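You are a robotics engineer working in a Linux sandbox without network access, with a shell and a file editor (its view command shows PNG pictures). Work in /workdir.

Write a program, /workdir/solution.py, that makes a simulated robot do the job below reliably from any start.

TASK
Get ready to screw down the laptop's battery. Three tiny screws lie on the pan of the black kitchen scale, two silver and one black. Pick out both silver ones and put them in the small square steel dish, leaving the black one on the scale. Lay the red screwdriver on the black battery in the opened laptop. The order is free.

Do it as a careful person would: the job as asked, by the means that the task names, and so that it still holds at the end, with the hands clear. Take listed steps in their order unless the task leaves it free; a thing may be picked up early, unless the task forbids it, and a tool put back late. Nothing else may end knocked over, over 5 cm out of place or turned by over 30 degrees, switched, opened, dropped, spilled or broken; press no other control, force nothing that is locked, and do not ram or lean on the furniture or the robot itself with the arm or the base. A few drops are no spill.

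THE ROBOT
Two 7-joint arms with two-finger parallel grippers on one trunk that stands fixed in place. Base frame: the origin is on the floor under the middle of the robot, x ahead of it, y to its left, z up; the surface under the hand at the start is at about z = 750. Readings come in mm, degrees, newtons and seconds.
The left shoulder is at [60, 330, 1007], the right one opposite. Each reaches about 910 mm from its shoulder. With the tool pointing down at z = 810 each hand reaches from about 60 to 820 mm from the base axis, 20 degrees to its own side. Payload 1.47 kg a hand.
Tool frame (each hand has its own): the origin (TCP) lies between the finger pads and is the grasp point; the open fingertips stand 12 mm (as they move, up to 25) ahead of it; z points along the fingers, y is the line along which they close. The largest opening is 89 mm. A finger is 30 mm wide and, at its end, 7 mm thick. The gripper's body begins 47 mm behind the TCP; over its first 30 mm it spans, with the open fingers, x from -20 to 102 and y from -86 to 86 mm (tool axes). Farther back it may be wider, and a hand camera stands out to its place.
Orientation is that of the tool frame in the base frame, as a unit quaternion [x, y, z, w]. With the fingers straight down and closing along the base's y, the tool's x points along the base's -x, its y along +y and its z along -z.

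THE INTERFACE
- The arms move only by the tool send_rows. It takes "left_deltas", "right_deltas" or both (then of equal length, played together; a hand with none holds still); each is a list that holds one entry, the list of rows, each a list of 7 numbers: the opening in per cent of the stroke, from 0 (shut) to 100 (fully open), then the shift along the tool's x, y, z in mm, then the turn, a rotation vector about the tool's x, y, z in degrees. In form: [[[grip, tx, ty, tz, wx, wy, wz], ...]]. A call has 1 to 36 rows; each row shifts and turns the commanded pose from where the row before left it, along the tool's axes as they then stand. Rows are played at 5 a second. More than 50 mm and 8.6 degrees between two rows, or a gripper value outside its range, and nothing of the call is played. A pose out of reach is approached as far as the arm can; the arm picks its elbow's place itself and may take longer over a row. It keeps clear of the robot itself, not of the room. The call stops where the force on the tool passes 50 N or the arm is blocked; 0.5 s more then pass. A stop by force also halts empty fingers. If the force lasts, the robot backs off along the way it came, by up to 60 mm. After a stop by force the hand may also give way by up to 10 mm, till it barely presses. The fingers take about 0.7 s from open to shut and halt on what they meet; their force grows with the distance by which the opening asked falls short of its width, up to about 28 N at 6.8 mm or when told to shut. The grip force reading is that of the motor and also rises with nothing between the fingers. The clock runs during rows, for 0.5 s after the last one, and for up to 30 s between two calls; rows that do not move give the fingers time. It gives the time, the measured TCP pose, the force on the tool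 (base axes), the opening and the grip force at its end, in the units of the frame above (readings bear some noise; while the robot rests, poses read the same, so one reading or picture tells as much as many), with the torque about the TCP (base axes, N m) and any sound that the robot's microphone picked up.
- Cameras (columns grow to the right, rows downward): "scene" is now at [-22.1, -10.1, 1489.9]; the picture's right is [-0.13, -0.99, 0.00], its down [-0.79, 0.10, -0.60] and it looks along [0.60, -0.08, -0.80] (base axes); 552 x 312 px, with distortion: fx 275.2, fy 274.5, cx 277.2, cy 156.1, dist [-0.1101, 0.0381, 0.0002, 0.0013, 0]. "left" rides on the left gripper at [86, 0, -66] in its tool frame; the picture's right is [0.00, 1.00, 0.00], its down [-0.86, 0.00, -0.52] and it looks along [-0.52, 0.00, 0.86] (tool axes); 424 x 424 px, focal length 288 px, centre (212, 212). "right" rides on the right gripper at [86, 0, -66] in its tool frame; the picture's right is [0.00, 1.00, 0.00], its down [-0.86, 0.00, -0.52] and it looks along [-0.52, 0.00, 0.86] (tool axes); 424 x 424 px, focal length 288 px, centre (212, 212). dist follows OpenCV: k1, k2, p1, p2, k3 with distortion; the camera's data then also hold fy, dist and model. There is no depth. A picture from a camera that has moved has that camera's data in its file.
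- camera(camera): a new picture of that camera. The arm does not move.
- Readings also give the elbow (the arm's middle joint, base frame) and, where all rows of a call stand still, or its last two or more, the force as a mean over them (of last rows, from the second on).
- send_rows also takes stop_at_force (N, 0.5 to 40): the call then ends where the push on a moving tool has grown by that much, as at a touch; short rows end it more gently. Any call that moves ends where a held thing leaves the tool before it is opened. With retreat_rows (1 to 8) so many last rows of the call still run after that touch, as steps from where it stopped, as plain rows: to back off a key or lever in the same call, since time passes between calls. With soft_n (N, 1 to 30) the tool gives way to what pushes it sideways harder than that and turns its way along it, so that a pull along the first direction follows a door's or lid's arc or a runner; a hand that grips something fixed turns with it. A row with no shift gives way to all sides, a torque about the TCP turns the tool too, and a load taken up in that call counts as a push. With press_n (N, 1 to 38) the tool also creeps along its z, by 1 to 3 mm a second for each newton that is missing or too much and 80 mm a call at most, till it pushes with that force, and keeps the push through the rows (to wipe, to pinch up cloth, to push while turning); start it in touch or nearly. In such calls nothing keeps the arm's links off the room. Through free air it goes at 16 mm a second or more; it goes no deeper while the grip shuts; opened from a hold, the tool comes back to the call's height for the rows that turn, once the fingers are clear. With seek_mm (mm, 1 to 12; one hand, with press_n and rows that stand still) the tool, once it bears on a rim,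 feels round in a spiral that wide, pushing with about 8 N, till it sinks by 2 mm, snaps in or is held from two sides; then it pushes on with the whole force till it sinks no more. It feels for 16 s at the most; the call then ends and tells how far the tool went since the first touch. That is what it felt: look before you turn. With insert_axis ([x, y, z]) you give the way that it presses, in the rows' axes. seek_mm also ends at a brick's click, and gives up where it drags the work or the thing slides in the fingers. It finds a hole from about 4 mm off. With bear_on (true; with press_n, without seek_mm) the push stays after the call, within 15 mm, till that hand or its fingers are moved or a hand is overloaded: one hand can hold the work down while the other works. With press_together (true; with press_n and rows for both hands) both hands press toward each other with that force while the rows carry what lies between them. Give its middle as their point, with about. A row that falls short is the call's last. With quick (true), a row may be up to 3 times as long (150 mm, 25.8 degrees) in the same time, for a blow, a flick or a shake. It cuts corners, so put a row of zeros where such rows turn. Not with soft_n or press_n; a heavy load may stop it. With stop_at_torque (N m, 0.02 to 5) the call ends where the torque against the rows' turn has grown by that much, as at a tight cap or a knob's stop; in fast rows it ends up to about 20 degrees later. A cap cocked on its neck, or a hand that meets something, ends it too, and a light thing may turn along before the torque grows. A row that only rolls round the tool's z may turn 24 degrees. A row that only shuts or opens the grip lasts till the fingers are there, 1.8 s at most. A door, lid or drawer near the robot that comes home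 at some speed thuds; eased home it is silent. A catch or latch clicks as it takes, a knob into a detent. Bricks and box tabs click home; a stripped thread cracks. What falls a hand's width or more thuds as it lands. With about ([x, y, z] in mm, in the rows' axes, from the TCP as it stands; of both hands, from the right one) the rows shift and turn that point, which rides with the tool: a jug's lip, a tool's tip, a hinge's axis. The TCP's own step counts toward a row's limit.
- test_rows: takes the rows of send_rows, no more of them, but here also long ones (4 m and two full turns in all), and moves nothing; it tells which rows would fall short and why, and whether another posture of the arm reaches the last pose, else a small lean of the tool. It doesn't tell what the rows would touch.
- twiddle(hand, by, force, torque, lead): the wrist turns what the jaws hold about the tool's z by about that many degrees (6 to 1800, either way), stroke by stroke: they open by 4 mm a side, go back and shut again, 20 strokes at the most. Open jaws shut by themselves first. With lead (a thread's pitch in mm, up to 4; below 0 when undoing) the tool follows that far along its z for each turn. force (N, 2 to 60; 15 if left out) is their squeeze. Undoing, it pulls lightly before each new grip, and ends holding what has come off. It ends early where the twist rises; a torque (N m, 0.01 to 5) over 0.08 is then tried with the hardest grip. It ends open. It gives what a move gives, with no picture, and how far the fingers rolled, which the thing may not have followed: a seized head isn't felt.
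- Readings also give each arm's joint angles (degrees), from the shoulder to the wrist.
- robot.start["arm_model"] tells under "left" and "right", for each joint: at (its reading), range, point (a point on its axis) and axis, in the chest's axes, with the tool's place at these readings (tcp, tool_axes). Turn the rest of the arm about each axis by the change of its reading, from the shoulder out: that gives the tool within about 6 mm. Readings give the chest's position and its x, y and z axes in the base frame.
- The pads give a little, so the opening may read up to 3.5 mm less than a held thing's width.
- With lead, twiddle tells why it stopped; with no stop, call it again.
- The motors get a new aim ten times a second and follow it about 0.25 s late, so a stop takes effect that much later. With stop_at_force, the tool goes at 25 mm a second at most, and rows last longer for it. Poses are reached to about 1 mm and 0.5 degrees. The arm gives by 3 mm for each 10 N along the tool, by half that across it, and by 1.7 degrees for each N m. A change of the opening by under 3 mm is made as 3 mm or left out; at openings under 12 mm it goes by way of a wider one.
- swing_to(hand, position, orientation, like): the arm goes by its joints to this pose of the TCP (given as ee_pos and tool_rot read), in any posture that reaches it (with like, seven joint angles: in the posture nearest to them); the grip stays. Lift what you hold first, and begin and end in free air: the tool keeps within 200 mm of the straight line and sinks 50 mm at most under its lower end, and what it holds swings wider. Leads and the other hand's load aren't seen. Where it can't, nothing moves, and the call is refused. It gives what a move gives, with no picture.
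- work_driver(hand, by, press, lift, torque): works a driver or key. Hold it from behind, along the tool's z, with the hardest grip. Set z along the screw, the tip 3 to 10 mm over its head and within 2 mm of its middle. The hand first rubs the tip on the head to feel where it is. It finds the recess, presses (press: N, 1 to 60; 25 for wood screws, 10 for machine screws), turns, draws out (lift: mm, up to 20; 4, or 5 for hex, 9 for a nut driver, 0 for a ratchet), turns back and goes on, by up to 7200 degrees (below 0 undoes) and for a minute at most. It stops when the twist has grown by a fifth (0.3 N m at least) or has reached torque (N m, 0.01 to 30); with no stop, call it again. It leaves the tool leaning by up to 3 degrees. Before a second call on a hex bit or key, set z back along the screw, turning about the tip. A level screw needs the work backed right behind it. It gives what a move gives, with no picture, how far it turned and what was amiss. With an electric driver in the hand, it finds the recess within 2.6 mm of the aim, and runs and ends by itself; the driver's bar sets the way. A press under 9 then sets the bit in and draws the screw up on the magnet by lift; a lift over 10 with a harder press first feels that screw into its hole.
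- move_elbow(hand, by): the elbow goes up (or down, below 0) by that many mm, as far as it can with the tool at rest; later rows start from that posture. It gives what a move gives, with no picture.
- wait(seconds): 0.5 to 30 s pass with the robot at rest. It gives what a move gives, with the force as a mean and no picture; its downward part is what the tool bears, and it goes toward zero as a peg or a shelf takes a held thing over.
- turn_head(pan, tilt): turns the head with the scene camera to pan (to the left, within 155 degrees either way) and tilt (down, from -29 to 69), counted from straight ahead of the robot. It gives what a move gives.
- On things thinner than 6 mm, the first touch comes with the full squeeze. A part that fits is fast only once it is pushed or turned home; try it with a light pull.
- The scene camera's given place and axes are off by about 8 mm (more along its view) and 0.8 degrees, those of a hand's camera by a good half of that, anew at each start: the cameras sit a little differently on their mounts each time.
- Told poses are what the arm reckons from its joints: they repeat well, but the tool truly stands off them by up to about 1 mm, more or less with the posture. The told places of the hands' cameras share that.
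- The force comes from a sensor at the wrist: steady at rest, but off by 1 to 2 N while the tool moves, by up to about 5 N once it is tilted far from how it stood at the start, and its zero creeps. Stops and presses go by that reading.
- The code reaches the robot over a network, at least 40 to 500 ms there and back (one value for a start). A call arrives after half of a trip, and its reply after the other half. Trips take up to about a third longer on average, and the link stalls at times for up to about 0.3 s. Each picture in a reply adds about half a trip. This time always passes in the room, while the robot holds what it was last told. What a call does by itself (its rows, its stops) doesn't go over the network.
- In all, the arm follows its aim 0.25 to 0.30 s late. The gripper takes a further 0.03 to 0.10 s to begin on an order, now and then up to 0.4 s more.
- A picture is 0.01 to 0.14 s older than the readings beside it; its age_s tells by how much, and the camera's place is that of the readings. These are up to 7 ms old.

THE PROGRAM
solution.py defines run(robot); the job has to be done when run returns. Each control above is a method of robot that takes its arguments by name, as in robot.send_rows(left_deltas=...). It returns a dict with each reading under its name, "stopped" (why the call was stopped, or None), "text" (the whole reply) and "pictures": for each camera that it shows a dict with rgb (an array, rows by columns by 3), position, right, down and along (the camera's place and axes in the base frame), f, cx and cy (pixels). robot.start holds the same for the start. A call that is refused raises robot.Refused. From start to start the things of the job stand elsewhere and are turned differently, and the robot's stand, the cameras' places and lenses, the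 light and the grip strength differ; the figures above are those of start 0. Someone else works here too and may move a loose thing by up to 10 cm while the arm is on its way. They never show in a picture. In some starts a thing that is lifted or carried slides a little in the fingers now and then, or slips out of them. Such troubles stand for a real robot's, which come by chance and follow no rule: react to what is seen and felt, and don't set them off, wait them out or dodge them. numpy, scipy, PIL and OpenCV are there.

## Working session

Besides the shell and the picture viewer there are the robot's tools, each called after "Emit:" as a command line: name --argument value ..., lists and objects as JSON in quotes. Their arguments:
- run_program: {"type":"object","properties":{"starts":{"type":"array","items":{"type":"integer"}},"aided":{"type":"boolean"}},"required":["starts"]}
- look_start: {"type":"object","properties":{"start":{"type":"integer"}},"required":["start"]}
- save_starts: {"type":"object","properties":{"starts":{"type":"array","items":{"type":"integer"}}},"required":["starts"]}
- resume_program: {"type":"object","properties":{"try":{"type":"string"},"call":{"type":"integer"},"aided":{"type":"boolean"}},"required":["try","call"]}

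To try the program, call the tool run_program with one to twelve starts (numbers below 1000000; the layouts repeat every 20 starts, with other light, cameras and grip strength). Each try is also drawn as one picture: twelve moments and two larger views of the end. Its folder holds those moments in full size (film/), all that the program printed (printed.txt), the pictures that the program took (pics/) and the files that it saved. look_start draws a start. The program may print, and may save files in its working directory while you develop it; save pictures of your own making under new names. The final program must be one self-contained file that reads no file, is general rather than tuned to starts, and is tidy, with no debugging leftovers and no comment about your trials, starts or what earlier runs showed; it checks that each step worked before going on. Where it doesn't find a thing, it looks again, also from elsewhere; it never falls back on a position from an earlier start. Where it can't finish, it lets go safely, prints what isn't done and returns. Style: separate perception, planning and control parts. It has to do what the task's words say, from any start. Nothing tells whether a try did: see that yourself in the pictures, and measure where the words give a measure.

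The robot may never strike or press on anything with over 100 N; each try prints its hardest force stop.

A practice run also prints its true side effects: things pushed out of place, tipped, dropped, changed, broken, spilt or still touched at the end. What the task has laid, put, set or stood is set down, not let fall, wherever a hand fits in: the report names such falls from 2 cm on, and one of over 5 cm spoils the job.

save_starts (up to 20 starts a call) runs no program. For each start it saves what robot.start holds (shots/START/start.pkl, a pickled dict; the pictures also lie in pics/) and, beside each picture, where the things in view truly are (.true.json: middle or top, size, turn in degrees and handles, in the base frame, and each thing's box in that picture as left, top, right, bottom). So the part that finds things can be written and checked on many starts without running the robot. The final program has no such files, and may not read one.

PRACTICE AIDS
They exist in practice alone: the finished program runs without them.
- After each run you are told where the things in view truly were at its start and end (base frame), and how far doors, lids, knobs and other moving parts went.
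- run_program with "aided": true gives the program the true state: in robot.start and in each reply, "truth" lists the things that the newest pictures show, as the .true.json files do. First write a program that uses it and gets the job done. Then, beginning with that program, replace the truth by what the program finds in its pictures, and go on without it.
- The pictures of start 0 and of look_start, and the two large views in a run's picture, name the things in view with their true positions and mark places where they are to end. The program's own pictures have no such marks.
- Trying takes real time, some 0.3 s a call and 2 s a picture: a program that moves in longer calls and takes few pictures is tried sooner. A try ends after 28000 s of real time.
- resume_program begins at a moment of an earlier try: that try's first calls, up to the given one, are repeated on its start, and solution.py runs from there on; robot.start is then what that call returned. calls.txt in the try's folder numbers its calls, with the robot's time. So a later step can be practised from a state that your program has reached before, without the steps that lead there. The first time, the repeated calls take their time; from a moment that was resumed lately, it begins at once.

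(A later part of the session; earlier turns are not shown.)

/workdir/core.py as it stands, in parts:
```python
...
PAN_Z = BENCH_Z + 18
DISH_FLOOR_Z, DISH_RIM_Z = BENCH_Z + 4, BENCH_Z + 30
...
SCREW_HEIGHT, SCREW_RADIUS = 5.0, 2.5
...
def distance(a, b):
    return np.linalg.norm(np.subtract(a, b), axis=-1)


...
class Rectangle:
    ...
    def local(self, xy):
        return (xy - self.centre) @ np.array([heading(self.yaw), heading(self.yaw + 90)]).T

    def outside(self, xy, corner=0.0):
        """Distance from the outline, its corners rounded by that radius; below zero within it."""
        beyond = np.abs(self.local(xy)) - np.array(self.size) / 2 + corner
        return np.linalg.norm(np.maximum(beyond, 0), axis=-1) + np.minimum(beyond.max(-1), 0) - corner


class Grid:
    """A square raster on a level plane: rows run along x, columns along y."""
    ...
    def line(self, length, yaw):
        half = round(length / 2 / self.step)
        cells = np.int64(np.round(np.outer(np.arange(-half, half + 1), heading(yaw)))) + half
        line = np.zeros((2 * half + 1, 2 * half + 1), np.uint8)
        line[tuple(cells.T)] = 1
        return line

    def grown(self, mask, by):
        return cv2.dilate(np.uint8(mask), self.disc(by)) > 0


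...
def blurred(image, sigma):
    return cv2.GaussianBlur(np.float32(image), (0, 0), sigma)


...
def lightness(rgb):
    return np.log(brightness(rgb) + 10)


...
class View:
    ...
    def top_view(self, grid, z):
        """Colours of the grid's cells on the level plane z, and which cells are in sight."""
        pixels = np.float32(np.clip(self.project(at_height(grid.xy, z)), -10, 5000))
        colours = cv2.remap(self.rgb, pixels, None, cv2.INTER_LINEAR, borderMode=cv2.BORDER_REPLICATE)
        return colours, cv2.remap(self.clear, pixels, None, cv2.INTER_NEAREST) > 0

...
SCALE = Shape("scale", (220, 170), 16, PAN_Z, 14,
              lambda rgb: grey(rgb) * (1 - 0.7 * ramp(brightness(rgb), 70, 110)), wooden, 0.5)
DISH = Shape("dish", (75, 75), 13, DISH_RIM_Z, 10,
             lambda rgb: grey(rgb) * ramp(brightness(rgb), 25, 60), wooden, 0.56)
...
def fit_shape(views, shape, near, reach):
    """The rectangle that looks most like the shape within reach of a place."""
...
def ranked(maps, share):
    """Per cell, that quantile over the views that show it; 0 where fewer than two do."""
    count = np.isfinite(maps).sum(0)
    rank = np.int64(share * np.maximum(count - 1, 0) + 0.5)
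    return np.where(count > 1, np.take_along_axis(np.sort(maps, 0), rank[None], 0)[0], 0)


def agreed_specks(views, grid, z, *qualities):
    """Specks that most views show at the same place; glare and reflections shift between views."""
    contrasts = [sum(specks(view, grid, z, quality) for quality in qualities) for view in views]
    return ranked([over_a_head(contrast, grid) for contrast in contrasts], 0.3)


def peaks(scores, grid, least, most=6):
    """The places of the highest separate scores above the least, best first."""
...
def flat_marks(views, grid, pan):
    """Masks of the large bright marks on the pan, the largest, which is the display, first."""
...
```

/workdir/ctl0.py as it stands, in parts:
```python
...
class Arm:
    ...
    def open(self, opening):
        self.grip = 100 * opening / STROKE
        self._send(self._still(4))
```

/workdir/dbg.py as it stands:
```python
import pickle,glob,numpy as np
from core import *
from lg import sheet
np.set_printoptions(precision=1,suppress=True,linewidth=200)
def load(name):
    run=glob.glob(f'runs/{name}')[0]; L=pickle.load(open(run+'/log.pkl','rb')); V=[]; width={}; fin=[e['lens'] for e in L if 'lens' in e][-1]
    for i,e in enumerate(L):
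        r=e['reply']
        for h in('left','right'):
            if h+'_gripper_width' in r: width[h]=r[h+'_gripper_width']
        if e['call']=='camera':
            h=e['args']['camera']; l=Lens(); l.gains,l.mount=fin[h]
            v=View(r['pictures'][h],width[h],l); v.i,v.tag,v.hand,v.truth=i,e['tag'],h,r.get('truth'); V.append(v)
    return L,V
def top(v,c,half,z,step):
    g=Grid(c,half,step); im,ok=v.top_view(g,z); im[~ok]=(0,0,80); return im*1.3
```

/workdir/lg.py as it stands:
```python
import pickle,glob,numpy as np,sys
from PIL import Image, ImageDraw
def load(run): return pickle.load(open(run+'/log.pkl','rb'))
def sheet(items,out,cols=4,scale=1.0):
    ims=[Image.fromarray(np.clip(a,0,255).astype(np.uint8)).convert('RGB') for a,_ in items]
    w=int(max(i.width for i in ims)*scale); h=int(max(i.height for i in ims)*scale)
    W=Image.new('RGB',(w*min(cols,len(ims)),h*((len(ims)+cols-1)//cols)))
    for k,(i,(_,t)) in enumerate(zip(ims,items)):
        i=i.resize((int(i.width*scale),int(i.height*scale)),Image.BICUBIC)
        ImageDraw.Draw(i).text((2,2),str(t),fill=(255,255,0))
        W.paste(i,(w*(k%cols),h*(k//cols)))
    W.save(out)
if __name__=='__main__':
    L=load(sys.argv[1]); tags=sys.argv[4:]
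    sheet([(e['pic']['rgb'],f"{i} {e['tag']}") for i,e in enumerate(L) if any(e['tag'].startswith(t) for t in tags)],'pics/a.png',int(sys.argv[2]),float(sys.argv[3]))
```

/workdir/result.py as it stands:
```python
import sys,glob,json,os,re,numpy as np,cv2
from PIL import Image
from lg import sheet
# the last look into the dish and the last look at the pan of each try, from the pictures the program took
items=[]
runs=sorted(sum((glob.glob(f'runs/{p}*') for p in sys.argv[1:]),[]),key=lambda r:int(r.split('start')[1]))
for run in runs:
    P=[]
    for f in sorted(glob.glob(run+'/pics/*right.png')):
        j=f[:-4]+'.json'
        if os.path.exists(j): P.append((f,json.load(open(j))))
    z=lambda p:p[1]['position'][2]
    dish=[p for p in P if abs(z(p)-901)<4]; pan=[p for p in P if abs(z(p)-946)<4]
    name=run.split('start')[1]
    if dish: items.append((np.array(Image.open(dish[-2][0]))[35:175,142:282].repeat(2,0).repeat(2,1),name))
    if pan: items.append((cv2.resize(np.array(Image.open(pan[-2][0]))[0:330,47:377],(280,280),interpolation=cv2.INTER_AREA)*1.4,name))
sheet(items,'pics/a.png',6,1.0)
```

```bash
cd /workdir && sed -n 520,725p core.py; wc core.py
```

```text
def nearest_yaw(hand, xy, yaw, symmetry):
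    """Of the yaws that differ from this one by the symmetry, the easiest on the wrist."""
    middle = easy_yaw(hand, xy)
    return middle + (yaw - middle + symmetry / 2) % symmetry - symmetry / 2


def easy_posture(hand, xy, yaw):
    """Joint angles with the elbow up and the arm in one upright plane."""
    side = 1 if hand == "left" else -1
    return [-side * bearing(hand, xy), 10, 0, 105, 0, 65, side * (yaw - easy_yaw(hand, xy))]


def viewpoints_around(hand, xy, z, count, beyond=0.0):
    """Viewpoints that look at one place from evenly spread sides."""
    turns = (np.arange(count) - (count - 1) / 2) * min(120, 250 / (count - 1))
    return [(*(xy + beyond * heading(yaw)), z, yaw) for yaw in easy_yaw(hand, xy) + turns]


def handle_height(handle, battery):
    """Height of the handle's axis: it lies either on the laptop or on the bench."""
    on_laptop = battery.outside(handle.centre) < 12
    return (BATTERY_Z if on_laptop else BENCH_Z + 1) + HANDLE_RADIUS


def lies_on_battery(handle, battery):
    ends = handle.centre + np.outer([-0.5, 0.5], DRIVER_LENGTH * heading(handle.yaw))
    return battery.outside(ends).max() < -5


def outline_points(rectangle):
    grid = Grid(rectangle.centre, np.hypot(*rectangle.size) / 2 + 4, 2.0)
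    return list(grid.xy[np.abs(rectangle.outside(grid.xy)) < 1.5])


def finger_clearance(xy, yaw, opening, obstacles):
    """The gap between the fingers' footprint and the nearest obstacle, given as (x, y, radius)."""
    footprint = Rectangle(xy, yaw, (FINGER_WIDTH, opening + 2 * FINGER_THICKNESS))
    obstacles = np.reshape(obstacles, (-1, 3))
    return np.min(footprint.outside(obstacles[:, :2]) - obstacles[:, 2], initial=np.inf)


def plan_screw_grasp(hand, screw, obstacles):
    """The fingers' offset from the screw and their yaw, for the most room from the obstacles."""
    def merit(choice):
        turn, slide = choice
        yaw = easy_yaw(hand, screw) + turn
        room = finger_clearance(screw + slide * heading(yaw), yaw, SCREW_OPENING, obstacles)
        return min(room, 8) - 0.5 * abs(slide) - abs(turn) / 200

    turn, slide = max(itertools.product(range(-90, 91, 10), (0, -4, 4, -8, 8)), key=merit)
    yaw = easy_yaw(hand, screw) + turn
    return slide * heading(yaw), yaw


def plan_screw_release(hand, dish, screws):
    """Where and at which yaw to set a screw down: square to the dish and off the screws in it."""
    obstacles = [(*screw, SCREW_RADIUS) for screw in screws]
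    square = nearest_yaw(hand, dish.centre, dish.yaw, 90)
    choices = [(dish.centre + side * heading(yaw + 90), yaw)
               for yaw in (square, square + 90, square - 90) for side in (11, -11)]
    return max(choices, key=lambda choice: min(finger_clearance(*choice, SCREW_RELEASE, obstacles), 2))


# ======================================================================================
# Control
# ======================================================================================

class Trouble(Exception):
    """A step that did not go as planned."""


class Arm:
    """An arm with its gripper and hand camera. A pose is the TCP's place, a yaw and a lean."""

    def __init__(self, robot, hand):
        self.robot, self.hand, self.lens = robot, hand, Lens()
        self.opening, self.yaw = STROKE, 0.0
        self._note(robot.start)

    def look(self):
        return View(self.robot.camera(camera=self.hand)["pictures"][self.hand], self.width, self.lens)

    def look_from(self, viewpoints):
        """A view from each viewpoint within reach, beginning at the nearer end of the list."""
        if abs(viewpoints[-1][3] - self.yaw) < abs(viewpoints[0][3] - self.yaw):
            viewpoints = viewpoints[::-1]
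        if self._is_twisted() and not self.holds():
            self.rise_to(SWING_Z)
            self.swing(at_height(viewpoints[0][:2], max(SWING_Z, viewpoints[0][2])), viewpoints[0][3])
        views = []
        for *place, yaw in viewpoints:
            if self.reaches(place, yaw):
                self.move(place, yaw)
                views.append(self.look())
        if not views:
            raise Trouble("no viewpoint is within reach")
        return views

    def holds(self):
        return self.opening == 0 and self.width > 1.0

    def reaches(self, place, yaw, lean=0.0):
        rows = self._rows_to(np.asarray(place, float), yaw, lean, 100.0, 20.0)
        return "fall short" not in self.robot.test_rows(**{self.hand + "_deltas": [rows]})["text"]

    def move(self, place, yaw=None, lean=0.0, step=40.0, within=3.0):
        """Goes straight to a pose, correcting by the measured one."""
        place, yaw = np.asarray(place, float), self.yaw if yaw is None else yaw
        for _ in range(4):
            self._play(self._rows_to(place, yaw, lean, step, 7.5)[:22] + self._rest(1))
            if self.stopped:
                raise Trouble(self.stopped)
            miss, twist = distance(place, self.place), np.hypot(yaw - self.yaw, lean - self.lean)
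            if miss < within and twist < 1.5:
                return
        if miss > 4 or twist > 3:
            raise Trouble("a pose is out of reach")

    def rise_to(self, z):
        if self.place[2] < z:
            self.move(at_height(self.place[:2], z), lean=self.lean, step=15.0, within=5.0)

    def swing(self, place, yaw):
        """Goes through free air to a pose, taking up the easy posture."""
        try:
            reply = self.robot.swing_to(hand=self.hand, position=[float(v) for v in place],
                                        orientation=tool_rotation(yaw).as_quat().tolist(),
                                        like=[float(v) for v in easy_posture(self.hand, place, yaw)])
        except self.robot.Refused:
            self.move(place, yaw)
        else:
            self.yaw = yaw
            self._note(reply)

    def advance(self, by, step=10.0, **options):
        """Goes along the fingers, or back if below zero."""
        count = int(np.ceil(abs(by) / step))
        self._play([[self._grip(), 0, 0, float(by / count), 0, 0, 0]] * count, **options)

    def feel_down(self, lowest, force):
        """Advances till a touch, or till the TCP is as low as given; tells if it touched."""
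        while self.place[2] > lowest + 1.5:
            before = self.place[2]
            self.advance(min(before - lowest, 60.0), step=2.0, stop_at_force=force)
            if self.stopped or self.place[2] > before - 0.5:
                self.advance(-1.0)
                return True
        return False

    def set_opening(self, opening):
        if opening != self.opening:
            self.opening = opening
            self._play(self._rest(4))

    def _is_twisted(self):
        """Turns of the wrist draw the shoulder round with them, in time towards its limits."""
        return abs(self.joints[0] - easy_posture(self.hand, self.place, self.yaw)[0]) > 45

    def _grip(self):
        return 100 * self.opening / STROKE

    def _rest(self, count):
        return [[self._grip(), 0, 0, 0, 0, 0, 0]] * count

    def _rows_to(self, place, yaw, lean, step, turn_step):
        turn = np.hypot(yaw - self.yaw, lean - self.lean)
        count = max(1, int(np.ceil(max(distance(place, self.place) / step, turn / turn_step))))
        rows, rotation = [], self.rotation
        for part in np.arange(1, count + 1) / count:
            following = tool_rotation(self.yaw + part * (yaw - self.yaw), self.lean + part * (lean - self.lean))
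            shift = rotation.inv().apply((place - self.place) / count)
            twist = (rotation.inv() * following).as_rotvec(degrees=True)
            rows.append([self._grip(), *shift.tolist(), *twist.tolist()])
            rotation = following
        return rows

    def _play(self, rows, **options):
        self._note(self.robot.send_rows(**{self.hand + "_deltas": [rows]}, **options))

    def _note(self, reply):
        self.place = np.array(reply[self.hand + "_ee_pos"], float)
        self.rotation = Rotation.from_quat(reply[self.hand + "_tool_rot"])
        self.width = reply[self.hand + "_gripper_width"]
        self.joints = reply[self.hand + "_joint angles"]
        self.stopped = reply.get("stopped")
        yaw, roll, _ = (self.rotation * tool_rotation(0).inv()).as_euler("ZXY", degrees=True)
        self.yaw += (yaw - self.yaw + 180) % 360 - 180
        self.lean = -roll


# ======================================================================================
# The job
# ======================================================================================

class Errand:
    """One hand's part of the job. Its step looks, acts if need be and tells if all is done."""
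    aim = ""
    attempts = 0
    release_opening = STROKE

    def __init__(self, arm):
        self.arm = arm
        self.calibrated = False

    def step(self):
 1007  4968 43808 core.py
```

```bash
cd /workdir && python result.py 007 008; ls runs/008_start41 runs/008_start41/film | head -50; cat runs/008_start41/printed.txt; ls shots/1 shots/1/pics
```

```text
runs/008_start41:
calls.txt
film
film.png
log.pkl
pics
printed.txt
solution.py

runs/008_start41/film:
00_0s.png
01_28s.png
02_48s.png
03_70s.png
04_91s.png
05_125s.png
06_149s.png
07_191s.png
08_240s.png
09_300s.png
10_357s.png
11_435s.png
Trying again to lay the red screwdriver on the battery: the screwdriver is not where it was
Trying again to lay the red screwdriver on the battery: the screwdriver is not where it was
Trying again to lay the red screwdriver on the battery: the screwdriver is not where it was
Trying again to lay the red screwdriver on the battery: the screwdriver is not where it was
Trying again to lay the red screwdriver on the battery: the screwdriver is not where it was
Trying again to lay the red screwdriver on the battery: the screwdriver is not where it was
Trying again to lay the red screwdriver on the battery: the screwdriver is not where it was
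Trying again to lay the red screwdriver on the battery: the screwdriver is not where it was
Not done: lay the red screwdriver on the battery (the screwdriver is not where it was)
Done: put both silver screws in the dish
shots/1:
pics
start.pkl

shots/1/pics:
000_left.json
000_left.png
000_left.true.json
000_right.json
000_right.png
000_right.true.json
000_scene.json
000_scene.png
000_scene.true.json
```

View /workdir/start0/pics/000_scene.png

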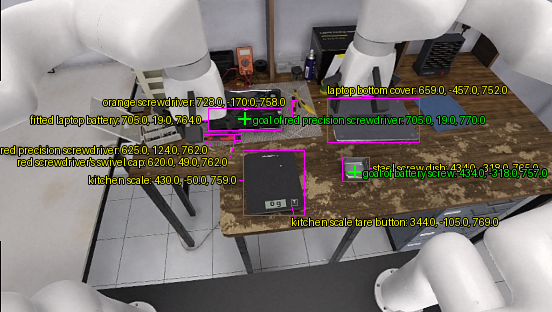

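View /workdir/pics/a.png

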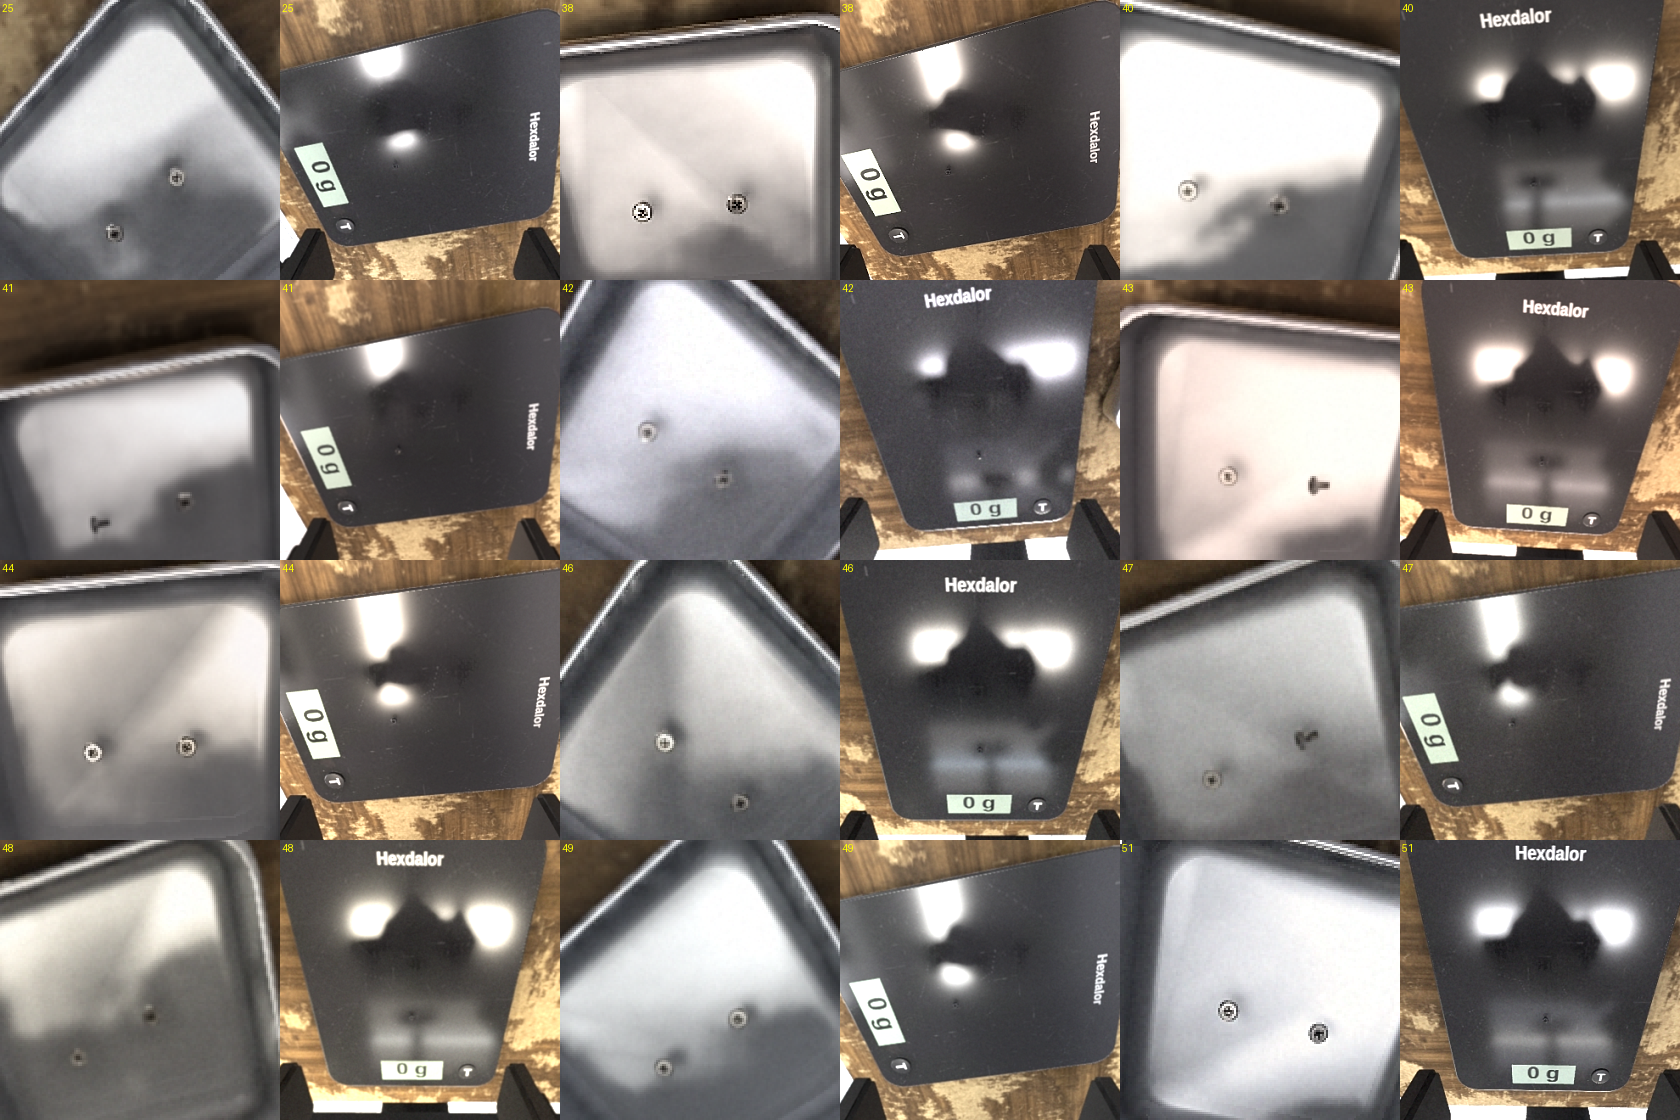

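```bash
cd /workdir && cat > mk_dish.py <<'E'
from dbg import *
import pickle,sys
out=[]
for run in sorted(glob.glob('runs/'+sys.argv[1])):
    n=run[5:]; L,V=load(n); D=[v for v in V if '_look_in_dish' in v.tag and 'search' not in v.tag]
    rel=[i for i,e in enumerate(L) if e['tag'].startswith('set_opening<_put_in_dish')]
    for k in range(0,len(D)-2,3):
        W=D[k:k+3]; c=np.mean([v.told_at[:2] for v in W],0); d=fit_shape(W,DISH,c,130)
        if d.score<.56 or distance(d.centre,c)>30: continue
        out.append((n,W,d,sum(i<W[0].i for i in rel),[np.array(L[i]['reply']['right_ee_pos'][:2]) for i in rel if i<W[0].i]))
pickle.dump(out,open(sys.argv[2],'wb')); print(len(out))
E
python mk_dish.py '00[78]_*' dish78.pkl
cat > t4.py <<'E'
from dbg import *
import pickle,sys
D=sum((pickle.load(open(f,'rb')) for f in glob.glob('dish*.pkl')),[])
def disc(c,g,r):
    head=np.float32(g.disc(r)); seen=ndimage.minimum_filter(np.isfinite(c),2*round(2.5/g.step)+1)
    return np.where(seen,cv2.filter2D(np.float32(np.nan_to_num(c)),-1,head/head.sum()),np.nan)
Z=DISH_FLOOR_Z+4
def sp(v,g,q,L=12,s=0.4):
    rgb,seen=v.top_view(g,Z); im=blurred(q(rgb),s/g.step)
    lt=[cv2.morphologyEx(im,cv2.MORPH_OPEN,g.line(L,y)) for y in range(0,180,15)]
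    return np.where(seen,im-np.max(lt,0),np.nan)
def hess(v,g,s):
    rgb,seen=v.top_view(g,Z); im=np.float32(lightness(rgb)); s=s/g.step
    xx=ndimage.gaussian_filter(im,s,order=(2,0)); yy=ndimage.gaussian_filter(im,s,order=(0,2)); xy=ndimage.gaussian_filter(im,s,order=(1,1))
    tr=(xx+yy)/2; r=np.hypot((xx-yy)/2,xy); return np.where(seen,np.maximum(tr-r,0)*s*s,np.nan)
M={
 'old':lambda W,g:ranked([disc(sp(v,g,darkness)+sp(v,g,lightness),g,2.5) for v in W],.3),
 'd1.2':lambda W,g:ranked([disc(sp(v,g,darkness),g,1.2) for v in W],.3),
 'd1.2min':lambda W,g:ranked([disc(sp(v,g,darkness),g,1.2) for v in W],.0),
 'd1.2L7':lambda W,g:ranked([disc(sp(v,g,darkness,7),g,1.2) for v in W],.3),
 'd.8L5':lambda W,g:ranked([disc(sp(v,g,darkness,5),g,0.8) for v in W],.3),
 'oldL7':lambda W,g:ranked([disc(sp(v,g,darkness,7)+sp(v,g,lightness,7),g,2.5) for v in W],.3),
 'oldL5':lambda W,g:ranked([disc(sp(v,g,darkness,5)+sp(v,g,lightness,5),g,2.0) for v in W],.3),
 'warm':lambda W,g:ranked([disc(sp(v,g,warmth),g,2.5) for v in W],.3),
 'hess.8':lambda W,g:ranked([ndimage.maximum_filter(hess(v,g,.8),5) for v in W],.3),
 'hess1.2':lambda W,g:ranked([ndimage.maximum_filter(hess(v,g,1.2),5) for v in W],.3),
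}
for name,f in M.items():
    if len(sys.argv)>1 and name not in sys.argv[1:]: continue
    T=[];F=[]
    for n,W,d,k,rel in D:
        g=Grid(d.centre,50,.4); s=f(W,g)*(d.outside(g.xy,20)<-12); P=peaks(s,g,0,4)
        v=[float(s[tuple(np.round((p-g.xy[0,0])/g.step).astype(int))]) for p in P]+[0]*4
        T+=v[:k]; F.append(v[k])
    print(name,'true',np.round(sorted(T)[:6],3).tolist(),'false',np.round(sorted(F)[::-1][:6],3).tolist())
E
python t4.py
```

```text
37
old true [0.064, 0.088, 0.093, 0.096, 0.1, 0.104] false [0.078, 0.057, 0.049, 0.043, 0.042, 0.041]
d1.2 true [0.087, 0.11, 0.131, 0.16, 0.18, 0.208] false [0.031, 0.025, 0.022, 0.019, 0.016, 0.015]
d1.2min true [0.074, 0.08, 0.093, 0.097, 0.101, 0.103] false [0.007, 0.006, 0.005, 0.005, 0.005, 0.004]
d1.2L7 true [0.087, 0.105, 0.129, 0.154, 0.167, 0.186] false [0.017, 0.013, 0.011, 0.01, 0.009, 0.009]
d.8L5 true [0.124, 0.168, 0.17, 0.179, 0.208, 0.232] false [0.01, 0.009, 0.009, 0.008, 0.008, 0.008]
oldL7 true [0.06, 0.07, 0.076, 0.086, 0.088, 0.09] false [0.019, 0.017, 0.016, 0.016, 0.016, 0.014]
oldL5 true [0.061, 0.075, 0.076, 0.086, 0.088, 0.094] false [0.01, 0.009, 0.008, 0.007, 0.006, 0.006]
warm true [0.023, 0.042, 0.043, 0.044, 0.047, 0.054] false [0.009, 0.008, 0.007, 0.007, 0.007, 0.007]
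hess.8 true [0.088, 0.116, 0.116, 0.12, 0.121, 0.122] false [0.011, 0.01, 0.01, 0.009, 0.009, 0.009]
hess1.2 true [0.043, 0.05, 0.051, 0.053, 0.068, 0.077] false [0.016, 0.015, 0.011, 0.011, 0.01, 0.01]
```

```bash
cd /workdir && cat >> t4.py <<'E'
if len(sys.argv)>1 and sys.argv[1]=='x':
  for L in (5,6,7):
    S=[]
    for n,W,d,k,rel in D:
        g=Grid(d.centre,50,.4); S.append((g,ranked([disc(sp(v,g,darkness,L),g,0.8) for v in W],.3),d,k))
    for inset,cor in((12,20),(9,18),(7,16),(5,14)):
        T=[];F=[]
        for g,s,d,k in S:
            s=s*(d.outside(g.xy,cor)<-inset); P=peaks(s,g,0,4)
            v=[float(s[tuple(np.round((p-g.xy[0,0])/g.step).astype(int))]) for p in P]+[0]*4
            T+=v[:k]; F.append(v[k])
        print(L,inset,'true',np.round(sorted(T)[:6],3).tolist(),'false',np.round(sorted(F)[::-1][:6],3).tolist())
E
python t4.py x
```

```text
5 12 true [0.124, 0.168, 0.17, 0.179, 0.208, 0.232] false [0.01, 0.009, 0.009, 0.008, 0.008, 0.008]
5 9 true [0.124, 0.168, 0.17, 0.179, 0.208, 0.232] false [0.01, 0.009, 0.009, 0.008, 0.008, 0.008]
5 7 true [0.124, 0.168, 0.17, 0.179, 0.208, 0.232] false [0.01, 0.009, 0.009, 0.008, 0.008, 0.008]
5 5 true [0.124, 0.168, 0.17, 0.179, 0.208, 0.232] false [0.015, 0.014, 0.011, 0.01, 0.01, 0.01]
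6 12 true [0.14, 0.17, 0.203, 0.238, 0.258, 0.265] false [0.015, 0.014, 0.012, 0.011, 0.009, 0.009]
6 9 true [0.14, 0.17, 0.203, 0.238, 0.258, 0.265] false [0.015, 0.014, 0.012, 0.011, 0.009, 0.009]
6 7 true [0.14, 0.17, 0.203, 0.238, 0.258, 0.265] false [0.015, 0.014, 0.012, 0.011, 0.009, 0.009]
6 5 true [0.14, 0.17, 0.203, 0.238, 0.258, 0.265] false [0.03, 0.019, 0.019, 0.018, 0.017, 0.017]
7 12 true [0.14, 0.17, 0.205, 0.238, 0.261, 0.268] false [0.019, 0.016, 0.013, 0.013, 0.011, 0.011]
7 9 true [0.14, 0.17, 0.205, 0.238, 0.261, 0.268] false [0.019, 0.016, 0.013, 0.013, 0.011, 0.011]
7 7 true [0.14, 0.17, 0.205, 0.238, 0.261, 0.268] false [0.019, 0.016, 0.013, 0.013, 0.011, 0.011]
7 5 true [0.14, 0.17, 0.205, 0.238, 0.261, 0.268] false [0.038, 0.033, 0.032, 0.027, 0.027, 0.027]
```

```bash
cd /workdir && cat t_pan.py data.py; cat > mk_pan.py <<'E'
from dbg import *
import pickle,sys
out=[]
for run in sorted(glob.glob('runs/'+sys.argv[1])):
    n=run[5:]; L,V=load(n); D=[v for v in V if '_look_at_pan' in v.tag and 'search' not in v.tag]
    for k in range(0,len(D)-3,4):
        W=D[k:k+4]; c=np.mean([v.told_at[:2] for v in W],0); d=fit_shape(W,SCALE,c,130)
        if d.score<.56 or distance(d.centre,c)>40: continue
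        out.append((n,W,d))
pickle.dump(out,open(sys.argv[2],'wb')); print(len(out))
E
python mk_pan.py '00[78]_*' pan78.pkl
```

```text
from data import *
import core,time
np.set_printoptions(precision=0,suppress=True,linewidth=200)
pk=core.peaks; LOG=[]
def spy(scores,grid,least,most=6):
    P=pk(scores,grid,0.0,3); LOG.append([round(float(scores[tuple(np.round((p-grid.xy[0,0])/grid.step).astype(int))]),2) for p in P]); return pk(scores,grid,least,most)
core.peaks=spy
for s in range(20):
    S=shots(run_of(s)); V=views(s,'right',['ring'],S); sc=np.array(thing(V[0].sh,'kitchen scale')['centre'])[:2]; T=true_screws(V); LOG.clear(); t=time.time()
    scale=find_shape(V,SCALE,sc,100); pan=read_pan(V,scale)
    err=lambda p,n: round(min(distance(p,c[:2]) for m,c in T if m==n),1)
    o=f"{s} S{[float(err(p,'battery screw')) for p in pan.silver]} {LOG[0]} B{[float(err(p,'odd black screw')) for p in pan.black]} {LOG[1]} btn {len(pan.buttons)} {LOG[2]} let {len(pan.lettering)}".replace('array','')
    D=views(s,'right',['dish_check'],S)
    if D and s>=10:
        d=find_shape(D,DISH,thing(D[0].sh,'steel screw dish')['centre'],50); n=screws_in_dish(D,d); o+=f' dish {d.score:.2f} {len(n)} {LOG[-1]}'
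    print(o,round(time.time()-t,1))
import pickle,glob,numpy as np,os
from lg import sheet
from core import *
def run_of(s): return glob.glob(f'/workdir/runs/00[56]_start{s}')[0]
def shots(run):
    L=pickle.load(open(run+'/log.pkl','rb')); out=[]; width={}
    for i,e in enumerate(L):
        r=e['reply']
        if e['call']=='test_rows': continue
        for h in('left','right'):
            if h+'_gripper_width' in r: width[h]=r[h+'_gripper_width']
        for c,p in r.get('pictures',{}).items():
            out.append(dict(i=i,tag=e['tag'],cam=c,pic=p,opening=width.get(c),truth=r.get('truth',[]),lens=e.get('lens')))
    return out
def thing(sh,name):
    t=[t for t in sh['truth'] if t['name']==name]
    return t[0] if t else None
_L=pickle.load(open('/workdir/lenses.pkl','rb'))
def lens_of(s,cam):
    l=Lens(); l.gains,l.mount=_L[s,cam]; return l
def views(s,cam,tags,S=None):
    S=S or shots(run_of(s)); l=lens_of(s,cam); out=[]
    for sh in S:
        if sh['cam']==cam and sh['tag'] in tags:
            v=View(sh['pic'],sh['opening'],l); v.sh=sh; out.append(v)
    return out
def true_screws(V):
    out=[]
    for v in V:
        for t in v.sh['truth']:
            if t['name'] in('battery screw','odd black screw') and t['centre'][2]>768.5 and all(np.linalg.norm(np.array(t['centre'])-c)>2 for _,c in out):
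                out.append((t['name'],np.array(t['centre'])))
    return out
37
```

```bash
cd /workdir && cat > t5.py <<'E'
from dbg import *
import pickle,sys
D=sum((pickle.load(open(f,'rb')) for f in glob.glob('pan*.pkl')),[])
def disc(c,g,r):
    head=np.float32(g.disc(r)); seen=ndimage.minimum_filter(np.isfinite(c),2*round(2.5/g.step)+1)
    return np.where(seen,cv2.filter2D(np.float32(np.nan_to_num(c)),-1,head/head.sum()),np.nan)
def sp(v,g,q,L,Z):
    rgb,seen=v.top_view(g,Z); im=blurred(q(rgb),0.4/g.step)
    lt=[cv2.morphologyEx(im,cv2.MORPH_OPEN,g.line(L,y)) for y in range(0,180,15)]
    return np.where(seen,im-np.max(lt,0),np.nan)
V=[(12,2.5,4),(12,1.5,4),(8,1.5,4),(6,0.8,4),(6,0.8,5),(8,1,5),(8,1.5,3)]
R={v:([],[]) for v in V}
for n,views,scale in D:
    grid = Grid(scale.centre, np.hypot(*scale.size) / 2, 0.5)
    outside = scale.outside(grid.xy, SCALE.corner)
    marks = flat_marks(views, grid, outside < -6)
    marked = grid.grown(np.any(marks + [outside > np.inf], 0), 2)
    along = scale.local(grid.xy)[..., 0]
    controls = np.abs(along - along[marks[0]].mean()) < 14 if marks else marked
    shine = agreed_specks(views, grid, PAN_Z + SCREW_HEIGHT, lightness) * (outside < -1) * ~marked
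    bare = (outside < -10) & ~grid.grown(marked | controls | (shine > 0.28), 6)
    true=distance(grid.xy,scale.centre+[-22,0])<6
    for L,r,z in V:
        s=ranked([disc(sp(v,grid,darkness,L,PAN_Z+z),grid,r) for v in views],.3)*bare
        R[L,r,z][0].append(s[true].max()); R[L,r,z][1].append(s[~grid.grown(true,3)].max())
for k,(T,F) in R.items(): print(k,np.round(sorted(T)[:6],3).tolist(),np.round(sorted(F)[::-1][:6],3).tolist())
E
python t5.py
```

```text
(12, 2.5, 4) [0.03400000184774399, 0.035999998450279236, 0.0430000014603138, 0.0430000014603138, 0.04699999839067459, 0.052000001072883606] [0.04699999839067459, 0.0430000014603138, 0.03400000184774399, 0.032999999821186066, 0.03099999949336052, 0.029999999329447746]
(12, 1.5, 4) [0.03999999910593033, 0.04500000178813934, 0.04899999871850014, 0.04899999871850014, 0.04899999871850014, 0.05700000002980232] [0.06800000369548798, 0.06400000303983688, 0.05000000074505806, 0.04899999871850014, 0.04399999976158142, 0.0430000014603138]
(8, 1.5, 4) [0.035999998450279236, 0.03799999877810478, 0.041999999433755875, 0.04399999976158142, 0.04500000178813934, 0.04699999839067459] [0.03700000047683716, 0.03500000014901161, 0.03500000014901161, 0.03200000151991844, 0.029999999329447746, 0.027000000700354576]
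(6, 0.8, 4) [0.023000000044703484, 0.028999999165534973, 0.03400000184774399, 0.035999998450279236, 0.03799999877810478, 0.03799999877810478] [0.03200000151991844, 0.03200000151991844, 0.03200000151991844, 0.028999999165534973, 0.028999999165534973, 0.028999999165534973]
(6, 0.8, 5) [0.017000000923871994, 0.019999999552965164, 0.023000000044703484, 0.024000000208616257, 0.028999999165534973, 0.028999999165534973] [0.03500000014901161, 0.03099999949336052, 0.028999999165534973, 0.028999999165534973, 0.028999999165534973, 0.028999999165534973]
(8, 1, 5) [0.02199999988079071, 0.02800000086426735, 0.03099999949336052, 0.032999999821186066, 0.03700000047683716, 0.03999999910593033] [0.04500000178813934, 0.04100000113248825, 0.04100000113248825, 0.03799999877810478, 0.03700000047683716, 0.035999998450279236]
(8, 1.5, 3) [0.04399999976158142, 0.04699999839067459, 0.04800000041723251, 0.05000000074505806, 0.052000001072883606, 0.05700000002980232] [0.03400000184774399, 0.03400000184774399, 0.03200000151991844, 0.03200000151991844, 0.03099999949336052, 0.029999999329447746]
```

```bash
cd /workdir && sed -i 's/^V=.*/V=[(8,1.5,3),(8,1.5,2),(8,2,3),(8,2,2),(7,1.5,2.5),(9,2,2.5),(8,1.5,1)]/; s/np.round(sorted(T)\[:6\],3).tolist(),np.round(sorted(F)\[::-1\]\[:6\],3).tolist())/np.int64(np.sort(T)[:6]*1000),np.int64(np.sort(F)[::-1][:6]*1000),np.sort(np.array(T)\/F)[:4])/' t5.py && python t5.py
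```

```text
(8, 1.5, 3) [43 47 48 49 52 56] [34 33 32 31 30 30] [1.5 1.5 2.1 2.4]
(8, 1.5, 2) [51 55 56 61 61 62] [38 34 33 31 29 28] [1.8 2.2 2.6 2.7]
(8, 2, 3) [39 42 45 45 46 47] [32 31 30 29 26 23] [1.2 1.8 2.4 2.4]
(8, 2, 2) [45 51 57 57 60 68] [32 32 27 27 26 24] [1.9 2.5 2.9 3. ]
(7, 1.5, 2.5) [40 41 47 49 52 52] [34 30 28 27 27 25] [1.5 2.2 2.7 2.8]
(9, 2, 2.5) [46 46 47 50 55 60] [39 37 34 30 26 26] [1.2 2.3 2.5 2.6]
(8, 1.5, 1) [56 58 79 80 84 89] [38 33 31 30 29 29] [1.8 2.8 3.3 3.4]
```

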